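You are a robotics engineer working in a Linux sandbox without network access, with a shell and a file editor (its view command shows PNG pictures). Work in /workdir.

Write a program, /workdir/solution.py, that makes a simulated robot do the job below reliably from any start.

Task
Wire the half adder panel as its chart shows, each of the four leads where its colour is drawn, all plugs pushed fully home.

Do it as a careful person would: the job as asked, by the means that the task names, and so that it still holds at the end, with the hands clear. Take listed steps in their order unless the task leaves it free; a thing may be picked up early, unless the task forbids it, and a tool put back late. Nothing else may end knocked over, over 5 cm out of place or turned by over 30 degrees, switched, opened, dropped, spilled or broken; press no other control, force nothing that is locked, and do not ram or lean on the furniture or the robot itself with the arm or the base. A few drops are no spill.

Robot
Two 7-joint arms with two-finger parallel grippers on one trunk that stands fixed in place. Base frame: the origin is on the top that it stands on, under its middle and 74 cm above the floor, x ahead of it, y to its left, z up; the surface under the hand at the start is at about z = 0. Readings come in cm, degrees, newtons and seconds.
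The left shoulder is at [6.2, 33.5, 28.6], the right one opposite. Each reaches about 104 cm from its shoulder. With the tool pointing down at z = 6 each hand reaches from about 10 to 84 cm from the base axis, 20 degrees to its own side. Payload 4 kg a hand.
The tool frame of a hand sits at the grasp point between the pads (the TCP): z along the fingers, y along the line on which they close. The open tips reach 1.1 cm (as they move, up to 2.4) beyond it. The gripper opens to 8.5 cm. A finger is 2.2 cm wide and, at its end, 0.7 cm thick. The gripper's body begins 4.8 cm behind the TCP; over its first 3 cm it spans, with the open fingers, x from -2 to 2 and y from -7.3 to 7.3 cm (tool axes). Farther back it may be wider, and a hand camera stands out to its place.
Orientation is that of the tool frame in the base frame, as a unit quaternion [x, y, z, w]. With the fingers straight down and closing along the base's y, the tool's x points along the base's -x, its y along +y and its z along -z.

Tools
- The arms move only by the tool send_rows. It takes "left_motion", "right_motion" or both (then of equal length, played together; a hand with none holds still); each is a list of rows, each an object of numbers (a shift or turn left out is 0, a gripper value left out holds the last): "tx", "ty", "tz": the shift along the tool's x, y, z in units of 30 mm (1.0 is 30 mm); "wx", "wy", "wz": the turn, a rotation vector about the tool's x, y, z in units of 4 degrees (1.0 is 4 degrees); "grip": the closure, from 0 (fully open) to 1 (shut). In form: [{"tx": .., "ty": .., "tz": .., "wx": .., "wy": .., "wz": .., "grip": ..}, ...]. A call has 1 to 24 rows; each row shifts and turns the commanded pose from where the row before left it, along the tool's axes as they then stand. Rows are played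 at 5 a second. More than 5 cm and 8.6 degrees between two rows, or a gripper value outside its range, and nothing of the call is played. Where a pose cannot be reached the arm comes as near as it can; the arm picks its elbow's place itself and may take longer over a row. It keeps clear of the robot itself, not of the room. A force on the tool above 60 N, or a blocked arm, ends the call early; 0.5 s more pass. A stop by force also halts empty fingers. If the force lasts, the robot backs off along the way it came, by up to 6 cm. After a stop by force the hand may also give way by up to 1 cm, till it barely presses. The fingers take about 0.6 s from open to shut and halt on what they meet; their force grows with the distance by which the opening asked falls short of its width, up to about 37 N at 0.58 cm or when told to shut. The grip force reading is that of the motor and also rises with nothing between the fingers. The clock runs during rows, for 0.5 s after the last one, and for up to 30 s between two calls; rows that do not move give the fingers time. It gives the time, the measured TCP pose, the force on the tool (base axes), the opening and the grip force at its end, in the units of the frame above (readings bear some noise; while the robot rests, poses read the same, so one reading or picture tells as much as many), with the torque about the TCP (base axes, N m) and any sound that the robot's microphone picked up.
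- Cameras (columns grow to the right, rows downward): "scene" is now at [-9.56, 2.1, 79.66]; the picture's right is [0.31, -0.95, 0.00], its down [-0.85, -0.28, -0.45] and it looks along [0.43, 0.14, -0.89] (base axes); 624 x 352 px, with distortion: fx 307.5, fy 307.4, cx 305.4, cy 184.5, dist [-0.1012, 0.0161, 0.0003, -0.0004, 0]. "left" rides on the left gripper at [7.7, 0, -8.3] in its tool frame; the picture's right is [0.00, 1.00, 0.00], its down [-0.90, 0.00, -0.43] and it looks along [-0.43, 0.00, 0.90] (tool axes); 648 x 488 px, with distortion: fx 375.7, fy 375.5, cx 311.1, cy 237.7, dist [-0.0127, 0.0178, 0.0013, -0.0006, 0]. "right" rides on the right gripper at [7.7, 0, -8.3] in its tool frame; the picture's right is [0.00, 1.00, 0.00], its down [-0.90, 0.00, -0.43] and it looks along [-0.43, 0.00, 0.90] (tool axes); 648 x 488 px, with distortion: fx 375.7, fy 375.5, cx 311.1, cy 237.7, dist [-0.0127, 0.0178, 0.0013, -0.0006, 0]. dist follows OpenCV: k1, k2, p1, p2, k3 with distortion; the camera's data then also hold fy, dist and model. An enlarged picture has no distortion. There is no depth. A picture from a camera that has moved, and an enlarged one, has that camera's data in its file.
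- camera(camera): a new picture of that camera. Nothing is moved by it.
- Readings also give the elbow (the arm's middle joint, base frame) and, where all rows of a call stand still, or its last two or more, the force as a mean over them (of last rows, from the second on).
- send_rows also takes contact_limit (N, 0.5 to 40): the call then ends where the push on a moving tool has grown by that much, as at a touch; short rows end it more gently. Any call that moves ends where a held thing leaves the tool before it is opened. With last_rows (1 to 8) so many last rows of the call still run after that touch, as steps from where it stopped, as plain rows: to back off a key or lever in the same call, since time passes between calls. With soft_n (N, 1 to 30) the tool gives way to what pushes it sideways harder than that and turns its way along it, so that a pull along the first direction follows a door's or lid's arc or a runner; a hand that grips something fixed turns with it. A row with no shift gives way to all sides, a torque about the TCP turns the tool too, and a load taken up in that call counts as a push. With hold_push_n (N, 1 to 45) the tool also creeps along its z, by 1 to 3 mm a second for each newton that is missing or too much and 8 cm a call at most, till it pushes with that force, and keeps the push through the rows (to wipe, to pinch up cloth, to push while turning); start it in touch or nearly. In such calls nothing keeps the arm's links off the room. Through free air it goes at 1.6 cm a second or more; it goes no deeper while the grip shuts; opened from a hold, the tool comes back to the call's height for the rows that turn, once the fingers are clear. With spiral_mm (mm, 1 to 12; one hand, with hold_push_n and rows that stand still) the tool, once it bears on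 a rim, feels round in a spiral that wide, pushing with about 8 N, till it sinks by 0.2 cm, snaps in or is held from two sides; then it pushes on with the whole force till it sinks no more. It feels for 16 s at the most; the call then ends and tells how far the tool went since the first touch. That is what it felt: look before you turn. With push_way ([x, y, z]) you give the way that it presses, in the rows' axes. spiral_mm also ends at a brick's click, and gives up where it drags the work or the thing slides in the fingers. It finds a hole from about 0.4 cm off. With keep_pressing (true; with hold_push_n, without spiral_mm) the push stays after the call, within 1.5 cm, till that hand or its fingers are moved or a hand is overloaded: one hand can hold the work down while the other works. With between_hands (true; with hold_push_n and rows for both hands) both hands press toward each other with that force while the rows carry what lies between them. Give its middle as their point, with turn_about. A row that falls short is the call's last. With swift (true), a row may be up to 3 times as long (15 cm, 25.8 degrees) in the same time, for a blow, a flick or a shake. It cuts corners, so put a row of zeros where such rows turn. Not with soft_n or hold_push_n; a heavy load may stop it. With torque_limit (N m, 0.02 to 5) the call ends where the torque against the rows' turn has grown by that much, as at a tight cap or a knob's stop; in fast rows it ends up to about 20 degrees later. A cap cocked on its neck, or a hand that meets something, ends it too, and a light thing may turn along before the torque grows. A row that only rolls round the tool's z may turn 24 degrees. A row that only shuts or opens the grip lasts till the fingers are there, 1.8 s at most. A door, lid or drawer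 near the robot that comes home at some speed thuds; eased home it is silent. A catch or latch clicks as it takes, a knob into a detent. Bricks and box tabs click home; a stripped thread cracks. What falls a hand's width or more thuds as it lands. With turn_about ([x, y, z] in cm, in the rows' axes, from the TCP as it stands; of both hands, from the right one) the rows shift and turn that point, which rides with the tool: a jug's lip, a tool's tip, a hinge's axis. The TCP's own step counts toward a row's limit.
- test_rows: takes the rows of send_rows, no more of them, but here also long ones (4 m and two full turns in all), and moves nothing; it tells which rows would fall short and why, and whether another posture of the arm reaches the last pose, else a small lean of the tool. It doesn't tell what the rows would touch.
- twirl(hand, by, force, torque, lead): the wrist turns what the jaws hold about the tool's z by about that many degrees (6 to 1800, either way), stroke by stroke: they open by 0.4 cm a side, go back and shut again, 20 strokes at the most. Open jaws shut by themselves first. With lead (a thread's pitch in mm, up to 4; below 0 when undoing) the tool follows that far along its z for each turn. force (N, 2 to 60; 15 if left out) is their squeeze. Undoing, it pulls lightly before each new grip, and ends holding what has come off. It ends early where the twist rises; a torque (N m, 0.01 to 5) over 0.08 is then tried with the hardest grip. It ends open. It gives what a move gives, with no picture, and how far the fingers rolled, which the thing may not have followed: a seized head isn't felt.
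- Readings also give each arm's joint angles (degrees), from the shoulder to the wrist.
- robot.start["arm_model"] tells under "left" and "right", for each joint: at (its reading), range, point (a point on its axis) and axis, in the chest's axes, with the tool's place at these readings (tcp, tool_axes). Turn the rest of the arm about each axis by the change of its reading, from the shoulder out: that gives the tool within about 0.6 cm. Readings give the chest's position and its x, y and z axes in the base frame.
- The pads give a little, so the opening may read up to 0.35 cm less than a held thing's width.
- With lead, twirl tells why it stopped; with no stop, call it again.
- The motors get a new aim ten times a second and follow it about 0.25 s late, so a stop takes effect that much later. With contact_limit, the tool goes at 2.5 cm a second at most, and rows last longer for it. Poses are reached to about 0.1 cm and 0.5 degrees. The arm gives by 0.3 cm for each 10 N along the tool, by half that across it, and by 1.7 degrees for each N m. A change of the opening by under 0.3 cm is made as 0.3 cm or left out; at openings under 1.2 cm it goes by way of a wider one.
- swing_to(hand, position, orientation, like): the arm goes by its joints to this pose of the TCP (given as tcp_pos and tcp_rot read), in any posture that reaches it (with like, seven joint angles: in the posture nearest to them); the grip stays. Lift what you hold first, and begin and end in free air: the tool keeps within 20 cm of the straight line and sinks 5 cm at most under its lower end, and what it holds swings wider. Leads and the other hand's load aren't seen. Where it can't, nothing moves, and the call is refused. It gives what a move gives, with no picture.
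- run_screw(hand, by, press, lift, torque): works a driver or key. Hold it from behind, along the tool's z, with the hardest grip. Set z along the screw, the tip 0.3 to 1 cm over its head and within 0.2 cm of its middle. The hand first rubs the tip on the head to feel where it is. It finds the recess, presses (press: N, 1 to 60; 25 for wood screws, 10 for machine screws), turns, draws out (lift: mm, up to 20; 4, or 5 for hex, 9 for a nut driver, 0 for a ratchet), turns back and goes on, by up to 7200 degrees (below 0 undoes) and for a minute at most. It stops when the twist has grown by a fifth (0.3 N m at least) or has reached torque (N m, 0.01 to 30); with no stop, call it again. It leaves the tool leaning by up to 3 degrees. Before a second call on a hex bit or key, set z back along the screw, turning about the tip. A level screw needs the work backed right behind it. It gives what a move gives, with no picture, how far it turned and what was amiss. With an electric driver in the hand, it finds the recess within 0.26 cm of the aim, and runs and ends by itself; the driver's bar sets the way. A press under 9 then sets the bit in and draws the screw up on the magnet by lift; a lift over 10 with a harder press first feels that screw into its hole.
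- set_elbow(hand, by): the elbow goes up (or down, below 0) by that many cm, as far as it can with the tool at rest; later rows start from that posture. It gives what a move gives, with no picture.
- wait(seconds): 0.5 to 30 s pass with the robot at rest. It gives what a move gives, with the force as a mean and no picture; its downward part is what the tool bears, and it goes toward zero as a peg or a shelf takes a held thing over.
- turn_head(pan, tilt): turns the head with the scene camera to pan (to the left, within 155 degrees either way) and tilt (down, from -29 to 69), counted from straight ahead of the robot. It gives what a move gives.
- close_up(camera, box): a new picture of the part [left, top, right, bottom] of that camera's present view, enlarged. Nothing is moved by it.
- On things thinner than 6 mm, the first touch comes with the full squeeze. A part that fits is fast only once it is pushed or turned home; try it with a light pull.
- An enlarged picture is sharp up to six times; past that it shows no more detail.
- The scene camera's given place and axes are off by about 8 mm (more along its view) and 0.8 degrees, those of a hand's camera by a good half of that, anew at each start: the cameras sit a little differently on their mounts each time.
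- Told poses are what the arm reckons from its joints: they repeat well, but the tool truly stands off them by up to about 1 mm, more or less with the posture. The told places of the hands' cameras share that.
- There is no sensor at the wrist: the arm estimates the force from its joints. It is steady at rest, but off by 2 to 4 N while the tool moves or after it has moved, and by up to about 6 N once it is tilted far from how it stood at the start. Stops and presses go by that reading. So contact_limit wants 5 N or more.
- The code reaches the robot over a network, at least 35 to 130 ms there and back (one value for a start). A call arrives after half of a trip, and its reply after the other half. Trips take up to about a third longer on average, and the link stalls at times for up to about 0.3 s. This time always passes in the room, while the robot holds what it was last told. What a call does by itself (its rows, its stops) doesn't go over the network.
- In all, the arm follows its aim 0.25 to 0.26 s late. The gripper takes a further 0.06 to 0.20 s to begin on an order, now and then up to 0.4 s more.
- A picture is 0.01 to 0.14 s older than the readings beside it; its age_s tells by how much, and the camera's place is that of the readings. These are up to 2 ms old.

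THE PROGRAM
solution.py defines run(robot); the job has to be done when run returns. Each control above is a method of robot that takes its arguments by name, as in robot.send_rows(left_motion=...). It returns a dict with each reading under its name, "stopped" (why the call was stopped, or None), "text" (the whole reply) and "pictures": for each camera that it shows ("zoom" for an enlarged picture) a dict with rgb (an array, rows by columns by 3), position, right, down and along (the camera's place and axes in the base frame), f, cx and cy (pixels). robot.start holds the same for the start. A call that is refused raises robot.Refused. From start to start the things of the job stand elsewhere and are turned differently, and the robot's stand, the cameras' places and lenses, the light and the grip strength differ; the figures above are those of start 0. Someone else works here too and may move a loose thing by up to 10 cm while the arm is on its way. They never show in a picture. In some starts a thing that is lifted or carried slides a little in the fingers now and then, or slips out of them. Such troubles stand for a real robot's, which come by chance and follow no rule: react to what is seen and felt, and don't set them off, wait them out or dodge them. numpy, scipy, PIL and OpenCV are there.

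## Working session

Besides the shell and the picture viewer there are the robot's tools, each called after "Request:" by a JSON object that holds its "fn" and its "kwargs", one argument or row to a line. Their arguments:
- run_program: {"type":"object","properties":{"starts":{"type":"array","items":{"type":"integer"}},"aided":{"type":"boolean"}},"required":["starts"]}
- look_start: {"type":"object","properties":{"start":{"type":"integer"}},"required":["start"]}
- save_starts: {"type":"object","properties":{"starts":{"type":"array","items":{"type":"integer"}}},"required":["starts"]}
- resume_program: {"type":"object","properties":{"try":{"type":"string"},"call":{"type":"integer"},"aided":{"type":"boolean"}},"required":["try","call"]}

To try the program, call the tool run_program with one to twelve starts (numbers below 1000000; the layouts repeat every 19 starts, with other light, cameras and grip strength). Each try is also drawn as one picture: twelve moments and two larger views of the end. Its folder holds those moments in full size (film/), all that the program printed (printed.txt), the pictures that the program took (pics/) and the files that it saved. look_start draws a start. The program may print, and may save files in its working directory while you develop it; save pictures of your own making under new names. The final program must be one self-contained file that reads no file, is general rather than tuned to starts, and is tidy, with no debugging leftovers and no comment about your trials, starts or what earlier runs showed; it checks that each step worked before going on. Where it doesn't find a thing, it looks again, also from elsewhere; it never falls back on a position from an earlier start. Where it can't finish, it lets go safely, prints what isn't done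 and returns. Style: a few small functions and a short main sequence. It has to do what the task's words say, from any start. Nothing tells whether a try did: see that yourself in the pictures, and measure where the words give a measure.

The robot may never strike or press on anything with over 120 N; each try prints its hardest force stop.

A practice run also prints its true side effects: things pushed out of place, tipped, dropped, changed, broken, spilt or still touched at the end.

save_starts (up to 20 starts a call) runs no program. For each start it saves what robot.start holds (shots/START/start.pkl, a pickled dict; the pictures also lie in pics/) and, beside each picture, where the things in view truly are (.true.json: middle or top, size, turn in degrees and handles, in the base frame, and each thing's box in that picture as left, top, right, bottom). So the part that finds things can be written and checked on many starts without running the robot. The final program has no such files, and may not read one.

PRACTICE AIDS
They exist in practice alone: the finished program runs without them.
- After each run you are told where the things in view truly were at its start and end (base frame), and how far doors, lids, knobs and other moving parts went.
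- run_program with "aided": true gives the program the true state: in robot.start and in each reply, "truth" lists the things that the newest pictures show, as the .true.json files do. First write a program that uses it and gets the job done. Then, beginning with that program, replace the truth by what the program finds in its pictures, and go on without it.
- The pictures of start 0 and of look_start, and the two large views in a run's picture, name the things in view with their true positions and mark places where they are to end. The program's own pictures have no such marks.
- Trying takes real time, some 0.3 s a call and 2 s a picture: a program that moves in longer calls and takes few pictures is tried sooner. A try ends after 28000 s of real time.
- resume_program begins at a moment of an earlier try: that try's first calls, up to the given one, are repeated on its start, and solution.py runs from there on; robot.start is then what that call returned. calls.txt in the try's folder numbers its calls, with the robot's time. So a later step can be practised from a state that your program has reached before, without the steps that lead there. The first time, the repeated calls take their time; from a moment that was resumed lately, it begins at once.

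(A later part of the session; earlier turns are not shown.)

```bash
cd /workdir; cat src/3_task.py
```

```text
# ---------------------------------------------------------------- getting to know the bench

def viewpoint(point, distance, yaw, lean=0.0):
    """The tool's pose from which the camera sees a point clear of the fingers, leaning from straight above."""
    rotation = turn(UP, yaw) @ turn(EY, 191.5 + lean)
    return pose(point - rotation @ (CAMERA_AT + distance * turn(EY, -11.5) @ UP), rotation)


def scene_pictures(robot):
    yield robot.camera(camera="scene")["pictures"]["scene"]
    for pan, tilt in ((10, 55), (35, 60), (-10, 60), (20, 45)):
        robot.turn_head(pan=pan, tilt=tilt)
        yield robot.camera(camera="scene")["pictures"]["scene"]


def locate_panel(robot, arms):
    for picture in scene_pictures(robot):
        panel = find_panel(View(picture))
        if panel is not None:
            return panel
        for arm in arms:
            arm.shift(5 * UP - 2 * EX)
    raise Setback("the panel was not found")


def learn_wiring(robot, room):
    """Notes where the chart stands and the colour that it draws at each socket."""
    for picture in scene_pictures(robot):
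        panel = find_panel(View(picture))
        chart = panel is not None and read_chart(View(picture, white_of(View(picture), panel)), panel)
        if chart:
            room.chart, room.wiring = shifted(chart[0], -panel[:3, 3] * [1, 1, 0]), chart[1]
            return
    raise Setback("the chart could not be read")


def calibrate(arm):
    """Finds how the hand's camera really sits, and the panel's exact place; tells whether that worked."""
    room, views = arm.room, []
    for lean in (15, -15, 15, 0, -15, 15, 0):
        targets = [viewpoint(room.panel[:3, 3], 25, yaw, lean) for yaw in range(0, 360, 15)]
        paths = [[target @ pose([0, side, 0]) for side in (-6, 6)] for target in targets
                 if all(target[:3, 1] @ view.hand[:3, 1] < 0.6 for view in views[-4:])]
        with suppress(Setback):
            views += arm.look_along(paths, room.panel[:3, 3], 1.3)
            found = len(views) >= 6 and fit_mount(views, room.panel)
            if found:
                arm.mount, room.panel = found
                arm.white = white_of(views[-1], room.panel)
                return True
    return False


def look_down(arms, spot, zoom):
    """Three views of a spot from above, taken by the handier arm."""
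    above = np.clip(spot, [17, -99, 0], arms[0].room.panel[:3, 3] + [8, 19, 0])
    paths = [[viewpoint(above + size * corner, 42, yaw, lean) for corner in circle(3)] for size in (-6, 6)
             for yaw in (-105, -90, -75, 75, 90, 105) for lean in (-10, 0, 10)]
    return handiest(arms, paths).look_along(paths, spot, zoom)


def examine(arms, spot):
    """Looks closely round a spot and notes the exact poses of the loose plugs there."""
    views = look_down(arms, spot, 3.5)
    for colour in HUES:
        fits = [fit_plug(views, colour, rough) for rough in find_plugs(views, colour)[:4]]
        arms[0].room.note(views, colour, [settled(plug, views[0].eye) for plug, shares in fits if np.median(shares) > 0.4])


def search(arms, colour):
    """The loose plugs of one colour as seen from one lookout after another, first where that lead was last seen."""
    room = arms[0].room
    middle = room.panel[:3, 3] * [1, 1, 0]
    last = next((plug[1, 3] - middle[1] for plug in room.loose[colour]), LOOKOUTS[0])
    for x, y in product((-6, 3), sorted(LOOKOUTS, key=lambda y: abs(y - np.clip(1.3 * last, -19, 16)))):
        room.views = look_down(arms, middle + [x, y, 0], 1)
        for name in HUES:
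            room.note(room.views, name, find_plugs(room.views, name))
        rough, looked_at = list(room.loose[colour]), []
        for spot in [place(plug, MIDDLE) for plug in rough[:3]]:
            if all(np.linalg.norm(spot - other) > 4.5 for other in looked_at):
                examine(arms, spot)
                looked_at.append(spot)
        if plugs := [plug for plug in room.loose[colour] if not any(plug is other for other in rough)]:
            yield plugs


# ---------------------------------------------------------------- taking a plug and laying it down

def grasp(tilt, flipped=False, roll=0.0, depth=0.5):
    """The tool's pose in the plug's frame, leaning from square to the plug toward its cord.

    The fingertips reach past the plug's axis by depth.
    """
    rotation = turn(EY, tilt - 90) @ turn(UP, 180 * flipped)
    tip = FINGER_TIP @ rotation.T
    return pose(rotation=turn(UP, roll)) @ pose([-depth - tip[:, 0].min(), 0, -1.37 - tip[:, 2].mean()], rotation)


def way_down(low):
    """Poses from high above down to this one, with no shift along the line on which the fingers close."""
    up = UP - low[2, 1] * low[:3, 1]
    return [shifted(low, share * max(HOVER - low[2, 3], 8) * up / max(up[2], 0.5)) for share in (1, 0.6, 0.25, 0)]


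def pick_paths(plug, holds):
    """Two ways to the plug for each hold; they begin a little aside, where the camera gets a second view."""
    paths = [way_down(plug @ hold) for hold in holds]
    return [[path[0] @ pose([-3.5, side, -3.0])] + path for path in paths for side in (-4, 4)]


def socket_ways(room, index, hold):
    """Paths from over the cords into a socket and back from its plug, one for each side; the socket; their costs."""
    socket = room.socket(index)
    homes = [pose(socket, turn(UP, side) @ PIN_DOWN) @ hold for side in range(0, 360, 15)]
    top = max(HOVER, room.floor(socket) + 2)
    paths = [[shifted(home, (top - home[2, 3]) * UP), *way_down(home), home @ pose([0, 0, -4])] for home in homes]
    return paths, socket, [room.crowding(socket, home) for home in homes]


def rolls(plug):
    """From which sides a plug may be taken: from above if it lies, from all round if it stands."""
    return range(0, 360, 30) if abs(plug[2, 2]) > 0.6 else [0]


def plan_pick(arms, plugs, index):
    """The best arm, plug, holds and stances from which the plug can go straight on into the socket, or None."""
    plans = []
    for arm in sorted(arms, key=lambda arm: arm.parked):
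        for tilt, penalty in ((45, 0), (50, 10), (40, 25)):
            ends, end_costs, _ = arm.stances(*socket_ways(arm.room, index, grasp(tilt)))
            for plug in plugs if len(ends) else []:
                holds = [grasp(tilt, roll=roll) for roll in rolls(plug)]
                goals, costs, indices = arm.stances(pick_paths(plug, holds), plug[:3, 3])
                costs = 3 * (costs + (end_costs + effort(goals[:, None], ends)).min(1))
                total = (costs + effort(arm.q, goals)).min(initial=np.inf) / 3 + penalty + SWITCH_COST * arm.parked
                plans.append((total, arm, plug, holds, (goals, costs, indices)))
        if min([plan[0] for plan in plans], default=np.inf) < 2 * SWITCH_COST:
            break
    return best_of(plans)


def plan_rescue(arms, plugs):
    """Like plan_pick, but with any hold that will lift one of the plugs."""
    plans = []
    for arm, plug in product(arms, plugs):
        holds = [grasp(tilt, flipped, roll, 0.3) for tilt in (30, 15, 0, -15, -30, -45) for flipped in (False, True)
                 for roll in {*rolls(plug), -15, 15}]
        goals, costs, indices = arm.stances(pick_paths(plug, holds), plug[:3, 3])
        costs = costs + 200 * np.abs([hold[0, 1] for hold in holds])[indices // 2]
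        total = (costs + effort(arm.q, goals) / 3).min(initial=np.inf) + SWITCH_COST * arm.parked
        plans.append((total, arm, plug, holds, (goals, 3 * costs, indices)))
    return best_of(plans)


def best_of(plans):
    plans = [plan for plan in plans if plan[0] < np.inf]
    return min(plans, key=lambda plan: plan[0] + 2 * plan[1].room.whim(1))[1:] if plans else None


def close_in(arm, colour, known, hold):
    """Comes down to just over a plug, following it by sight; gives its pose as seen last."""
    plug, views = known, [arm.look(place(known, MIDDLE), 2.5)]
    for stage in (0, 2, 2, 2):
        if arm.move(way_down(plug @ hold)[stage], contact_limit=12):
            raise Setback("something is in the way above the plug")
        views.append(arm.look(place(plug, MIDDLE), 2.2))
        seen, shares = fit_plug(views, colour, plug, (0.2, 0.5, 0.5, 8, 2, 1, 0.03))
        share = shares[-1]
        if share < 0.5:
            # The hand may have brushed the cord, which swings the plug round.
            views = views[-1:]
            swung = [plug @ pose(MIDDLE, turn(EX, angle)) @ pose(-MIDDLE) for angle in (0, 15, -15, 30, -30)]
            seen, share = best_fit(views[0], colour, swung, (0.02, 0.7, 0.7, 10, 1, 1, 0.03))
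        before, plug = plug, seen if abs(seen[2, 2]) > 0.6 else settled(seen, views[-1].eye)
        still = np.abs(place(plug, BODY) - place(before, BODY)).max() < 0.4
        if share < 0.35 or not (still or arm.has_room([shifted(plug @ hold, 0.3 * UP)], known[:3, 3])[0]):
            break
        if stage and still:
            return plug
    raise Setback(f"the {colour} plug is not where it was seen")


def pick(colour, arm, plug, holds, stances):
    """Takes a loose plug and lifts it."""
    arm.other.park()
    hold = holds[arm.travel(*stances) // 2]
    known, plug = plug, close_in(arm, colour, plug, hold)
    if arm.move(plug @ hold, 0.3, contact_limit=8):
        arm.shift(0.1 * UP)
    for _ in range(2):
        held = np.linalg.inv(arm.tcp) @ plug
        if np.linalg.norm(np.linalg.inv(held)[:3, 3] - hold[:3, 3]) > 0.55:
            raise Setback("the fingers did not get round the plug")
        arm.grip(1.0)
        if arm.has_plug:
            break
        arm.grip(JAWS_OPEN)
        arm.shift(0.3 * UP)
    else:
        raise Setback("the fingers did not close on the plug alone")
    # The pads centre the plug and turn two of its flats toward themselves.
    face, pin = held[:3, 3] * [1, 0, 1], unit(held[:3, 2] * [1, 0, 1])
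    arm.lead, arm.hold = colour, np.linalg.inv(pose(face, axes_of(pin, pin[0] * EY)))
    if arm.move(way_down(arm.tcp)[0], contact_limit=20) or not arm.has_plug:
        raise Setback("the plug did not come up with the hand")
    arm.room.loose[colour] = [other for other in arm.room.loose[colour] if other is not known]


def resting_poses(arm, anchor):
    """Poses for a plug on free table; first those that are near the hand and point away from the panel."""
    room, rods = arm.room, arm.room.rods()
    middle = room.panel[:3, 3] * [1, 1, 0]
    spots = middle + np.mgrid[-22:9:3, -31:26:3, 0.6:1].T.reshape(-1, 3)
    plugs = [lying_pose(spot, pin) for spot, pin in product(spots, circle(12))
             if anchor is None or np.linalg.norm(spot - 1.5 * pin - anchor) < CORD_REACH - 2]
    plugs.sort(key=lambda plug: np.linalg.norm(plug[:2, 3] - arm.tcp[:2, 3]) - 20 * unit(plug[:3, 3] - middle) @ plug[:3, 2]
               + 0.1 * room.whim(1))
    for plug in plugs:
        patch = place(plug, np.mgrid[-0.3:0, -2:2.1:0.25, -4:1.6:0.25].T.reshape(-1, 3))
        if room.distance(patch + UP, rods).min() > 1.2:
            yield plug, room.is_bare(patch)


def handy_poses(arms, arm, anchor, index, swerves):
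    """Resting poses from which a plug can be taken to a socket, even if it swerves by these angles."""
    takers = [each for each in arms if len(each.stances(*socket_ways(arm.room, index, grasp(45)))[0])]

    def is_handy(plug):
        return any(each.stances(pick_paths(plug, [grasp(45)]))[1].min(initial=np.inf) < 60 for each in takers)

    for plug, bare in resting_poses(arm, anchor):
        if (bare or len(swerves) < 2) and all(is_handy(plug @ pose(rotation=turn(EX, angle))) for angle in swerves):
            yield plug


def lay_down(arms, arm, index):
    """Lays the held plug where it is easy to take, else on any free spot, else on what is under it."""
    low = shifted(arm.tcp, -arm.tcp[2, 3] * UP)
    for swerves in ((0, 20, -20), (0,), ()):
        paths = (way_down(plug @ arm.hold) for plug in handy_poses(arms, arm, arm.room.anchor(arm.lead), index, swerves))
        with suppress(Setback):
            low = arm.visit(list(islice((path for path in paths if len(arm.stances([path])[0])), 6)))[-1]
            break
    if arm.has_plug:
        arm.move(shifted(low, 0.1 * UP), contact_limit=8)
        arm.room.loose[arm.lead].insert(0, arm.plug)
    withdraw(arm)


def hoist(arms, arm, index):
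    """Lifts the held plug till the lead's other one hangs over a handy spot, and lets that down there."""
    room, socket = arm.room, arm.room.socket(index)
    turns = [path[0][:3, :3] for path in socket_ways(room, index, arm.hold)[0]]
    room.loose[arm.lead] = []
    for swerves in ((0, 25, -25), (0,), ()):
        # The plug comes down on its pin and falls over toward the hand, which leaves for the socket.
        plugs = list(islice((plug for plug in handy_poses(arms, arm, socket, room.partner(index), swerves)
                             if unit(plug[:2, 3] - socket[:2]) @ plug[:2, 2] > 0.9), 4))
        paths = [[pose(plug[:3, 3] + share * (socket - plug[:3, 3]) + height * UP, rotation)
                  for share, height in ((0, 33), (0, 25.5), (0.35, 17.5))] for plug in plugs for rotation in turns]
        with suppress(Setback):
            chosen = arm.travel(*arm.stances(paths))
            arm.call("wait", seconds=2)
            for target in paths[chosen][1:]:
                arm.move(target, 1.0)
            room.loose[arm.lead] = [plugs[chosen // len(turns)]]
            return


def ways_out(arm):
    """Paths up and away: the straight one, then some with the hand upright, so that a cord slips off its links."""
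    hand = arm.tcp
    tops = [shifted(hand, max(height - hand[2, 3], 0) * UP) for height in (ARCH + 1, ARCH - 2, HOVER + 1)]
    yield [next((top for top in tops if arm.has_room([top])[0]), tops[-1])]
    upright = pose(hand[:3, 3] + UP, axes_of(-UP, hand[:3, 1]))
    for side in sorted(circle(4) @ upright[:3, :3].T, key=lambda side: side @ hand[:3, 2]):
        path = [upright, shifted(upright, 10 * (side + UP))]
        if arm.has_room(path).all():
            yield path


def withdraw(arm):
    """Lets go and takes the hand back and up; if a cord has caught on it, slackens that and goes another way."""
    arm.lead = None
    arm.grip(JAWS_OPEN)
    if arm.tcp[2, 3] < HOVER - 2:
        arm.move(arm.tcp @ pose([0, 0, -4]), contact_limit=8)
    slack = arm.tcp
    for path in ways_out(arm):
        if not any(arm.move(target, contact_limit=7) for target in path):
            return
        arm.move(slack, contact_limit=12)


def fetch(arms, index):
    """Takes a loose plug so that it can go into the socket, first getting it to lie handier if need be; gives the arm."""
    room = arms[0].room
    colour, partner = room.wiring[index], room.partner(index)
    for _ in range(4):
        rescue = None
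        for plugs in search(arms, colour):
            if plan := plan_pick(arms, plugs, index):
                pick(colour, *plan)
                return plan[0]
            if (rescue := plan_rescue(arms, plugs)) or partner in room.seated:
                break
        if rescue:
            pick(colour, *rescue)
            lay_down(arms, rescue[0], index)
        elif partner in room.seated:
            arm = take_seated(arms, partner)
            draw_out(arm)
            hoist(arms, arm, partner)
            insert(arm, partner)
        else:
            break
    raise Setback(f"no {colour} plug was found that can be plugged in")


# ---------------------------------------------------------------- plugging in

def check_hold(arm):
    """Looks how the plug sits between the fingers now; gives the view."""
    if not arm.has_plug:
        raise Setback("the plug has slipped from the fingers")
    view = arm.look(place(arm.plug, 0.6 * UP), 3.2)
    arm.hold = np.linalg.inv(fit_held(view, arm.lead, arm.plug)) @ arm.tcp
    return view


def sight_socket(views, guess):
    """The point nearest to the lines of sight to a socket, drawn gently toward the guess."""
    weights = np.diag([0.02, 0.02, 0.3])
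    pulls = weights @ guess
    for view in views:
        middle = socket_middle(view, guess)
        if middle is not None:
            ray = unit(middle - view.eye)
            across = np.eye(3) - np.outer(ray, ray)
            weights, pulls = weights + across, pulls + across @ middle
    return np.linalg.solve(weights, pulls)


def bring_over(arm, index, shunned):
    """Carries the held plug to just over a socket, about upright; gives the socket's place as seen from there.

    If it can, the hand avoids pointing the shunned way.
    """
    for _ in range(2):
        paths, socket, costs = socket_ways(arm.room, index, arm.hold)
        costs = [cost + 300 * (path[0][:3, 2] @ shunned > 0.9) for path, cost in zip(paths, costs)]
        arm.move(arm.visit(paths, socket, costs)[1], contact_limit=12)
        check_hold(arm)
        if arm.tilt < 9:
            break
    views = [arm.look(socket, 3)]
    arm.aim(socket + 2.2 * UP, contact_limit=12)
    return sight_socket(views + [arm.look(socket, 3)], socket)


def clear_socket(arm, socket):
    """Lowers the pin over a socket, and with it pushes aside any cord that the plug might come to stand on."""
    arm.aim(socket + 0.4 * UP, contact_limit=12)
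    view = check_hold(arm)
    beside_pin = place(arm.plug, np.mgrid[0:1, -0.7:0.71:0.1, 0.3:1.85:0.1].T.reshape(-1, 3))
    if np.mean(view.sample(view.tint(), beside_pin) > 0.5) > 0.03:
        sweep(arm, socket + 0.1 * UP)


def sweep(arm, middle):
    """Strokes outward with the pin on four sides, each as far as there is room."""
    arm.aim(middle, contact_limit=8)
    for way in circle(4) @ axes_of(UP, arm.tcp[:3, 1]).T:
        steps = [shifted(arm.tcp, middle - arm.tip + reach * way) for reach in np.arange(0.5, 3.1, 0.5)]
        reach = 0.5 * np.cumprod(arm.has_room(steps)).sum()
        if reach > 0.9:
            arm.aim(middle + reach * way, contact_limit=8)
            arm.aim(middle, contact_limit=8)


def straighten(arm, socket):
    """Turns the hand to stand the held plug upright, if there is room for that; tells whether it is about upright."""
    upright = axes_of(-UP, arm.tcp[:3, 1])
    if arm.tilt > 3 and arm.has_room([pose(socket, upright) @ arm.hold])[0]:
        arm.move(pose(socket + (PIN + 0.4) * UP, upright) @ arm.hold, contact_limit=12)
    return arm.tilt < 9


def enter(arm, socket):
    """Feels for the hole along the camera's line of sight, where the tip's place is least sure; tells if it went in."""
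    ahead = unit(arm.tcp[:3, 2] * [1, 1, 0])
    for offset in (0, 0, 0.17, -0.17, 0.34, -0.34):
        arm.aim(socket + 0.4 * UP, contact_limit=12)
        check_hold(arm)
        if not straighten(arm, socket):
            break
        for height in (0.3, 0.2):
            arm.aim(socket + height * UP + offset * ahead, contact_limit=12)
        arm.unloaded = arm.reading("contact_force")
        arm.shift(-0.85 * UP, 0.07, contact_limit=11)
        check_hold(arm)
        if arm.tip[2] < socket[2] - 0.24 and arm.tilt < 12:
            arm.shift((arm.tip - place(arm.plug, MIDDLE)) * [1, 1, 0])
            return True
        arm.shift(0.6 * UP)
    return False


def grip_standing(arm, index, face):
    """Closes the open fingers on the plug that stands in a socket."""
    arm.hold = grasp(np.degrees(np.arcsin(-arm.tcp[2, 2])))
    arm.move(pose(face, axes_of(-UP, arm.tcp[:3, 1])) @ arm.hold, contact_limit=12)
    arm.unloaded = arm.reading("contact_force")
    arm.grip(1.0)
    if arm.has_plug or arm.reading("gripper_width") < 1:
        arm.room.seated.remove(index)
    if not arm.has_plug:
        raise Setback("the fingers did not close on a plug in the socket")
    arm.lead = arm.room.wiring[index]


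def push_home(arm, index, socket):
    """Pushes the held plug into the socket it stands in and leaves it; false, still holding it, if it stays high."""
    rise = PIN
    for force, allowance in PUSHES:
        arm.press(0.65 * force)
        arm.press(force)
        arm.ease()
        arm.grip(JAWS_OPEN)
        arm.room.seated.add(index)
        view = arm.look(socket + 1.5 * UP, 2.2)
        before, rise = rise, np.fmin(*(rise_of(view, arm.lead, socket, part) for part in (BODY, TAIL)))
        # A plug that cords hide is pushed twice and then left to the last inspection.
        if rise < allowance or np.isnan([before, rise]).all():
            withdraw(arm)
            return True
        grip_standing(arm, index, socket + np.nan_to_num(rise) * UP)
        if rise > max(0.15, before - 0.05):
            break
    return False


def draw_out(arm):
    popped = arm.room.popped
    arm.shift(1.8 * UP, 0.3)
    arm.room.popped = popped
    arm.shift((HOVER - arm.tcp[2, 3]) * UP, contact_limit=20)


def insert(arm, index):
    """Plugs the held plug in; where it won't go home, draws it and comes again from another side."""
    shunned = np.zeros(3)
    for _ in range(2):
        socket = bring_over(arm, index, shunned)
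        clear_socket(arm, socket)
        if enter(arm, socket) and push_home(arm, index, socket):
            return
        draw_out(arm)
        shunned = arm.tcp[:3, 2]
    raise Setback("the plug does not go home")


def take_seated(arms, index):
    """Grips the plug that stands in a socket; gives the arm."""
    room = arms[0].room
    ways = socket_ways(room, index, grasp(45))
    arm = handiest(arms, *ways)
    arm.move(arm.visit(*ways)[-1], contact_limit=12)
    grip_standing(arm, index, room.socket(index))
    return arm


def plug_in(arms, index):
    """Gets a plug home in a socket: the one that stands there already, or else a loose one."""
    room = arms[0].room
    if index in room.seated:
        arm = take_seated(arms, index)
        if push_home(arm, index, room.socket(index)):
            return
        draw_out(arm)
    else:
        arm = fetch(arms, index)
        other_end = room.loose[arm.lead]
        if other_end and room.anchor(arm.lead) is None and not plan_pick(arms, other_end, room.partner(index)):
            hoist(arms, arm, index)
    insert(arm, index)


def recover(arms, index):
    """After a setback: lays down what a hand still holds and takes the hands up."""
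    for arm in arms:
        with suppress(Setback):
            if arm.lead and arm.has_plug:
                if arm.tcp[2, 3] < HOVER - 2:
                    draw_out(arm)
                lay_down(arms, arm, index)
            elif not arm.parked:
                withdraw(arm)


def wire(arms, index):
    """Plugs one socket, and starts over in another way after a setback."""
    room = arms[0].room
    for room.setbacks in range(TRIES):
        try:
            plug_in(arms, index)
            break
        except Setback as setback:
            print(f"{SOCKET_NAMES[index]}: {setback}")
            recover(arms, index)
    room.setbacks = 0


def inspect(arms, allowance):
    """Looks along the panel from its side; gives the sockets whose plugs are not seen to be home."""
    room = arms[0].room
    middle = room.panel[:3, 3] + 1.5 * UP
    paths = [[viewpoint(middle, 28, yaw + swerve, lean) for swerve in (-16, 0, 16)]
             for yaw in (-105, -90, -75, 75, 90, 105) for lean in (-48, -40, 40)]
    views, room.popped = handiest(arms, paths).look_along(paths, middle, 2.4), False
    room.seated = {index for index in room.seated if any(stands(view, room.wiring[index], room.socket(index)) for view in views)}
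    rises = [levelled([rise_of(view, colour, room.socket(index)) for index, colour in enumerate(room.wiring)])
             for view in views]
    rises = np.ma.median(np.ma.masked_invalid(rises), 0).filled(PIN)
    return [index for index in ORDER if rises[index] > allowance or index not in room.seated]


# ---------------------------------------------------------------- the job

def park_both(arms):
    """Takes both hands up and away; one may have to wait till the other has gone."""
    for arm in 2 * arms:
        with suppress(Setback):
            arm.park()


def get_ready(robot, arms):
    """Finds the panel and reads the chart; gives the arms that can work at the panel."""
    room = arms[0].room
    room.panel = locate_panel(robot, arms)
    for arm in arms:
        arm.grip(JAWS_OPEN)
    park_both(arms)
    learn_wiring(robot, room)
    workers = [arm for arm in arms if calibrate(arm)]
    if not workers:
        raise Setback("neither hand's camera could make out the sockets")
    return workers


def run(robot):
    readings, room, undone = dict(robot.start), Room(), ORDER
    arms = [Arm(robot, side, readings, room) for side in ("left", "right")]
    arms[0].other, arms[1].other = arms[1], arms[0]
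    try:
        workers = get_ready(robot, arms)
        for allowance in ALLOWANCES:
            for index in undone:
                wire(workers, index)
                if room.popped:
                    break
            undone = inspect(workers, allowance)
            if not undone:
                break
        park_both(arms)
    except Setback as setback:
        print(f"Stopped: {setback}")
    print(f"Not seen to be home: {', '.join(SOCKET_NAMES[i] for i in undone)}" if undone else "All eight plugs are home.")
```

```bash
cd /workdir; cat dev/hooks.py; echo ------; cat dev/x_push.py; echo -----; cat dev/k42.py; echo; cat dev/ed.py; cat dev/sum.sh
```

```text
# ================================================================ development hooks
import pickle, time, os
np.set_printoptions(precision=2, suppress=True, linewidth=200)
DEV = dict(n=0, truth=None, clock=0, t0=time.time())
_print = print
def log(*a):
    with open('log.txt', 'a') as f: _print('[%5.0f|%4.0f]' % (DEV['clock'], time.time() - DEV['t0']), *a, file=f)
def print(*a):
    _print(str(a[0])[:100])
    with open('log.txt', 'a') as f: _print(*a, file=f)
LIMIT = 4000
def restore(robot, run, n, colour=None):
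    import types
    start = pickle.load(open('/workdir/shots/%s/start.pkl' % run.split('start')[1], 'rb'))
    now = dict(robot.start); readings = dict(start); room = Room()
    fake = types.SimpleNamespace(start=start)
    arms = [Arm(fake, side, readings, room) for side in ('left', 'right')]
    arms[0].other, arms[1].other = arms[1], arms[0]
    readings.update(now); readings.update(robot.wait(seconds=0.5))
    for k in range(1, n + 1):
        m = pickle.load(open('/workdir/runs/%s/v%03d.pkl' % (run, k), 'rb'))
        arm = arms[m['side'] == 'right']; arm.mount, arm.white = m['mount'], m['white']
    room.panel, room.chart, room.seated = m['panel'], m['chart'], set(m['seated']); room.wiring = 'red yellow blue green red blue yellow green'.split()
    for a in arms: a.robot = robot; a.parked = a.tcp[2, 3] > 60
    DEV.update(room=room, colour=colour)
    if colour:
        arm.lead, arm.hold = colour, grasp(45)
        for _ in range(2): check_hold(arm)
    return arms, arm, room
def desc(p):
    a = p[:3, 2]; return f"c={place(p,[0,0,-1.1])} yaw={(np.degrees(np.arctan2(a[1],a[0]))+90+180)%360-180:.1f} tilt={np.degrees(np.arccos(np.clip(-a[2],-1,1))):.1f}"
def truth_near(colour, p=None):
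    T = [t for t in (DEV['truth'] or []) if t['name'] == colour + ' banana plug']
    if p is not None: T = sorted(T, key=lambda t: np.linalg.norm(t['centre'] - place(p, [0, 0, -1.1])))[:1]
    return ' TRUE ' + '; '.join(f"{t['centre']} {t['yaw']} {t['tilt']}" for t in T) if T else ''
_call = Arm.call
def call(self, control, **k):
    try: r = _call(self, control, **k)
    except Setback as e: log('NOTE refused', str(e)[:60], self.q.round(), np.round(k.get('like', 0))); raise
    DEV['clock'] = self.readings.get('clock', 0)
    if DEV['clock'] > LIMIT: raise SystemExit('time cap')
    if r.get('truth') is not None: DEV['truth'] = r['truth']
    DEV['calls'] = DEV.get('calls', 0) + 1
    if r.get('stopped'): log('  STOP', self.side, control, r['stopped'][:150], self.q, self.tcp[:3, 3])
    if control == 'swing_to':
        d = np.abs(self.q - k['like']).max()
        if d > 8: log('  swing off', np.array(k['like']), self.q)
    for line in r.get('text', '').split('\n'):
        if 'out of reach' in line or 'sound' in line or 'heard' in line: log('  TEXT', line[:200], r.get('heard'))
    return r
Arm.call = call
_look = Arm.look
def look(self, at, zoom):
    DEV['room'] = self.room; v = _look(self, at, zoom); DEV['n'] += 1; v.name = 'v%03d' % DEV['n']
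    pic = dict(v.picture); pic.pop('rgb')
    cv2.imwrite(v.name + '.png', v.picture['rgb'][..., ::-1], [cv2.IMWRITE_PNG_COMPRESSION, 1])
    pickle.dump(dict(pic=pic, white=self.white, hand=self.tcp, mount=self.mount, truth=DEV['truth'], panel=self.room.panel,
                     chart=self.room.chart, seated=set(self.room.seated), side=self.side), open(v.name + '.pkl', 'wb'))
    return v
Arm.look = look
_travel = Arm.travel
def travel(self, goals, costs, indices):
    i = _travel(self, goals, costs, indices); log(' travel', self.side, 'n', len(goals), 'i', i, 'q', self.q.round(), 'tcp', self.tcp[:3, 3].round(1)); return i
Arm.travel = travel
_grip = Arm.grip
def grip(self, c):
    _grip(self, c); w = self.reading('gripper_width')
    if c > 0.9: log(' grip', w, self.reading('gripper_force'), 'F', self.reading('contact_force'), 'tcp', self.tcp[:3, 3])
    return w
Arm.grip = grip
DEPTH = [0]
_fit_plug = fit_plug
def fit_plug(views, colour, guess, *a, **k):
    p, s = _fit_plug(views, colour, guess, *a, **k)
    if not DEPTH[0] and (a or colour == DEV.get('colour')):
        d = np.linalg.inv(guess) @ p
        log(' fit', [v.name for v in views], np.array(s), desc(p), 'd', d[:3, 3], Rotation.from_matrix(d[:3, :3]).as_rotvec(degrees=True)[:2].round(1), truth_near(colour, p))
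    return p, s
_find_plugs = find_plugs
def find_plugs(views, colour):
    DEPTH[0] += 1
    try: f = _find_plugs(views, colour)
    finally: DEPTH[0] -= 1
    g = [p for p in f if DEV['room'].is_loose(p)]
    if g and views[0].focal[0] < 400 and colour == DEV.get('colour'): log(' find', views[0].name, colour, [desc(p) for p in g], truth_near(colour))
    return f
find_plugs = find_plugs
def traced(name, show=lambda r: '', before=None):
    f = globals()[name]
    def g(*a, **k):
        if before: log(name, before(*a, **k))
        r = f(*a, **k)
        if show: log(' ' + name + ' ->', show(r))
        return r
    globals()[name] = g
traced('locate_panel', lambda r: r[:3, 3])
traced('learn_wiring', None)
traced('fit_mount', lambda r: r and (r[0][:3, 3], Rotation.from_matrix(r[0][:3, :3]).as_rotvec(degrees=True), r[1][:3, 3], np.degrees(r[1][1, 0]).round(2)))
traced('plug_in', None, lambda arms, i: (DEV.update(colour=arms[0].room.wiring[i]), f'======== {DEV["colour"]} {i} cpu {time.process_time():.0f}')[1])
traced('plan_pick', lambda r: r and (r[0].side, desc(r[1])))
traced('plan_rescue', lambda r: r and (r[0].side, desc(r[1])))
traced('lay_down', None, lambda *a: '')
traced('take_seated', None, lambda arms, i: 'NOTE %d' % i)
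traced('draw_out', None, lambda *a: 'NOTE')
traced('sweep', None, lambda *a: 'NOTE')
traced('sight_socket', lambda r: r)
_hoist = hoist
def hoist(arms, arm, index):
    log('hoist NOTE'); _hoist(arms, arm, index); log(' hoisted', [desc(p) for p in arm.room.loose[arm.lead]])
def quiet(f, *a):
    DEPTH[0] += 1
    try: return f(*a)
    finally: DEPTH[0] -= 1
_fit_held = fit_held
def fit_held(view, colour, guess):
    p = quiet(_fit_held, view, colour, guess); ih = np.linalg.inv(view.hand)
    log(' held', view.name, desc(p), 'pitch %.1f' % np.degrees(np.arcsin(p[:3, 2] @ unit((p[:3, 3] - view.eye) * [1, 1, 0]))), 'd', (np.linalg.inv(guess) @ p)[:3, 3], truth_near(colour, p))
    return p
def true_rise(colour, socket):
    T = [t for t in (DEV['truth'] or []) if t['name'] == colour + ' banana plug' and np.linalg.norm((t['centre'] - socket)[:2]) < 1]
    return T[0]['centre'][2] - 4.5 if T else np.nan
_rise_of = rise_of
def rise_of(view, colour, socket, part=BODY):
    r = quiet(_rise_of, view, colour, socket, part)
    if DEV.get('rises') is not None: DEV['rises'].append((r, true_rise(colour, socket)))
    elif part is TAIL: log('  tail %.2f' % r)
    else: log('NOTE rise %.2f (%.1f)' % (r, true_rise(colour, socket)), view.name)
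    return r
_inspect = inspect
def inspect(arms, allowance):
    log('inspect'); DEV['rises'] = []
    try: r = _inspect(arms, allowance)
    finally: R, DEV['rises'] = np.array(DEV['rises']), None
    log(' rises', 'v%03d' % DEV['n'], '\n', R[:, 0].reshape(-1, 8), '\n  lev', np.nanmedian([levelled(x) for x in R[:, 0].reshape(-1, 8)], 0).round(3), '\n  true', R[-8:, 1]); log('NOTE undone', r, 'true', np.round(R[-8:, 1], 1))
    return r
_enter = enter
def enter(arm, socket):
    r = _enter(arm, socket); log(' entered', r, (arm.tip - socket), 'F', arm.reading('contact_force') - arm.unloaded); return r
_withdraw = withdraw
def withdraw(arm):
    if arm.lead is not None: log(' release', desc(arm.plug), 'F', arm.reading('contact_force'))
    _withdraw(arm); log(' withdrawn F', arm.reading('contact_force'))
_press = Arm.press
def press(arm, force):
    _press(arm, force); log(' press', round(force), 'F', arm.reading('contact_force') - arm.unloaded, 'tcp', arm.tcp[:3, 3])
_ease = Arm.ease
def ease(arm):
    n = DEV['calls']; _ease(arm); log(' eased n', DEV['calls'] - n, 'F', arm.reading('contact_force') - arm.unloaded, 'tcp', arm.tcp[:3, 3])
Arm.press, Arm.ease = press, ease
------


CASES = {588: ('023_start26', 90, 'blue'), 1391: ('023_start26', 190, 'green'), 941: ('023_start21', 117, 'blue'), 1207: ('023_start31', 154, 'green')}
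def state(arm, tag=''):
    log(tag, 'tcp', arm.tcp[:3, 3], 'F', arm.reading('contact_force') - arm.unloaded, 'M', arm.reading('moment'), 'w', arm.reading('gripper_width'), arm.reading('gripper_force'))
def peek(arm, socket):
    v = arm.look(socket + 1.5 * UP, 2.2); log('   peek', v.name, truth_near(arm.lead, arm.plug))
    return v
def run(robot):
    name, n, colour = CASES[min(CASES, key=lambda t: abs(t - robot.start['clock']))]
    arms, arm, room = restore(robot, name, n, colour)
    index = int(np.argmin([np.linalg.norm(room.socket(i) - arm.tip) for i in range(8)]))
    socket = room.socket(index)
    arm.unloaded = arm.reading('contact_force') - 5 * UP
    arm.shift((arm.tip - place(arm.plug, MIDDLE)) * [1, 1, 0])
    state(arm, 'start')
    experiment(arm, socket)
    arm.bear(0); arm.grip(JAWS_OPEN)
    view = arm.look(socket + 1.5 * UP, 2.2)
    rise_of(view, colour, socket)
    print(open('log.txt').read()[-90:])
-----
import re,glob,numpy as np
np.set_printoptions(precision=2,suppress=True,linewidth=200)
def vec(s): return np.array(s.split(),float)
R=[]
for d in sorted(glob.glob('runs/034_start*')+glob.glob('runs/041_start*')):
    L=open(d+'/log.txt').read().split('\n'); cur=None
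    for l in L:
        m=re.search(r'travel (left|right)',l)
        if m: side=m.group(1)
        m=re.search(r' grip ([\d.]+) ([\d.]+)',l)
        if m: gw,gf=float(m.group(1)),float(m.group(2))
        m=re.search(r'held v\d+ .* pitch (-?[\d.]+).* TRUE \[(.*)\] \S+ (\d+)',l)
        if m: pitch,tt=float(m.group(1)),int(m.group(3))
        m=re.search(r'\[ *(\d+)\|.*entered True \[(.*?)\] F \[(.*?)\]',l)
        if m: cur=dict(run=d[5:],t=int(m.group(1)),side=side,off=vec(m.group(2)),F0=vec(m.group(3)),gw=gw,gf=gf,P=[],snap=None,pitch=pitch,tt=tt)
        if cur is None: continue
        if 'heard: snap' in l and cur['snap'] is None: cur['snap']=len(cur['P'])
        m=re.search(r'press \d+ F \[(.*?)\] tcp \[(.*?)\]',l)
        if m: cur['P'].append((vec(m.group(1)),vec(m.group(2))))
        m=re.search(r'NOTE rise (\S+) \((\S+)\)',l)
        if m: cur['rise']=float(m.group(2)); R.append(cur); cur=None
for r in R: r['lat']=np.linalg.norm(r['P'][1][0][:2])
for side in ('left','right'):
    X=[r for r in R if r['side']==side]
    print(side,len(X),'fail',sum(not r['rise']<0.15 for r in X),'late snap',sum(r['snap']==1 for r in X),'lat',np.percentile([r['lat'] for r in X],[10,50,90]))
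for lo,hi in ((0,3),(3,6),(6,9),(9,12),(12,30)):
    X=[r for r in R if lo<=r['lat']<hi]; print(lo,hi,len(X),sum(r['snap']!=0 for r in X))
for r in R:
    if r['snap']!=0 or not r['rise']<0.15: print(r['run'],r['t'],r['side'],r['gw'],r['gf'],'pitch',r['pitch'],r['tt'],r['off'],r['P'][0][0],r['P'][1][0],r['snap'],r['rise'])

def sub(f, a, b):
    s = open(f).read(); assert s.count(a) == 1, (f, a, s.count(a)); open(f, 'w').write(s.replace(a, b))
def between(f, a, b, new):
    s = open(f).read(); i, j = s.index(a), s.index(b); assert i < j; open(f, 'w').write(s[:i] + new + s[j:])
H, V, A, T = ['/workdir/src/' + n for n in ('0_head.py', '1_vision.py', '2_arms.py', '3_task.py')]
D = '/workdir/dev/hooks.py'
#!/bin/sh
# short digest of a run's log
for d in "$@"; do f=$d/log.txt; [ -f $f ] || f=$d/printed.txt; echo "--- $d"
grep -E "plug_in|^[A-Z]|STOP|TEXT|lay_down|inspect|NOTE" $f | sed -E 's/^\[ *([0-9]+)\| *[0-9]+\] +/\1 /; s/plug_in ======== /\n/; s/ cpu [0-9]+//; s/STOP (left|right) (send_rows|swing_to) stopped( in row [0-9]+)? \((left|right) hand\): /STOP /; s/the force on the tool changed by as much as was asked.*/touch/; s/TEXT heard: ([a-z]+) .*/\1/; s/; the commanded.*//' | sed -E "s/NOTE refused.*/ref/; s/NOTE //; s/ NOTE//; s/ v[0-9]+$//; s/TEXT (left|right) hand out of reach.*/reach/" | cut -c1-90 | tr '\n' '|' | sed -E 's/[0-9]+ \|([a-z]+ [0-9])/\n\1/g'; echo; done
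```

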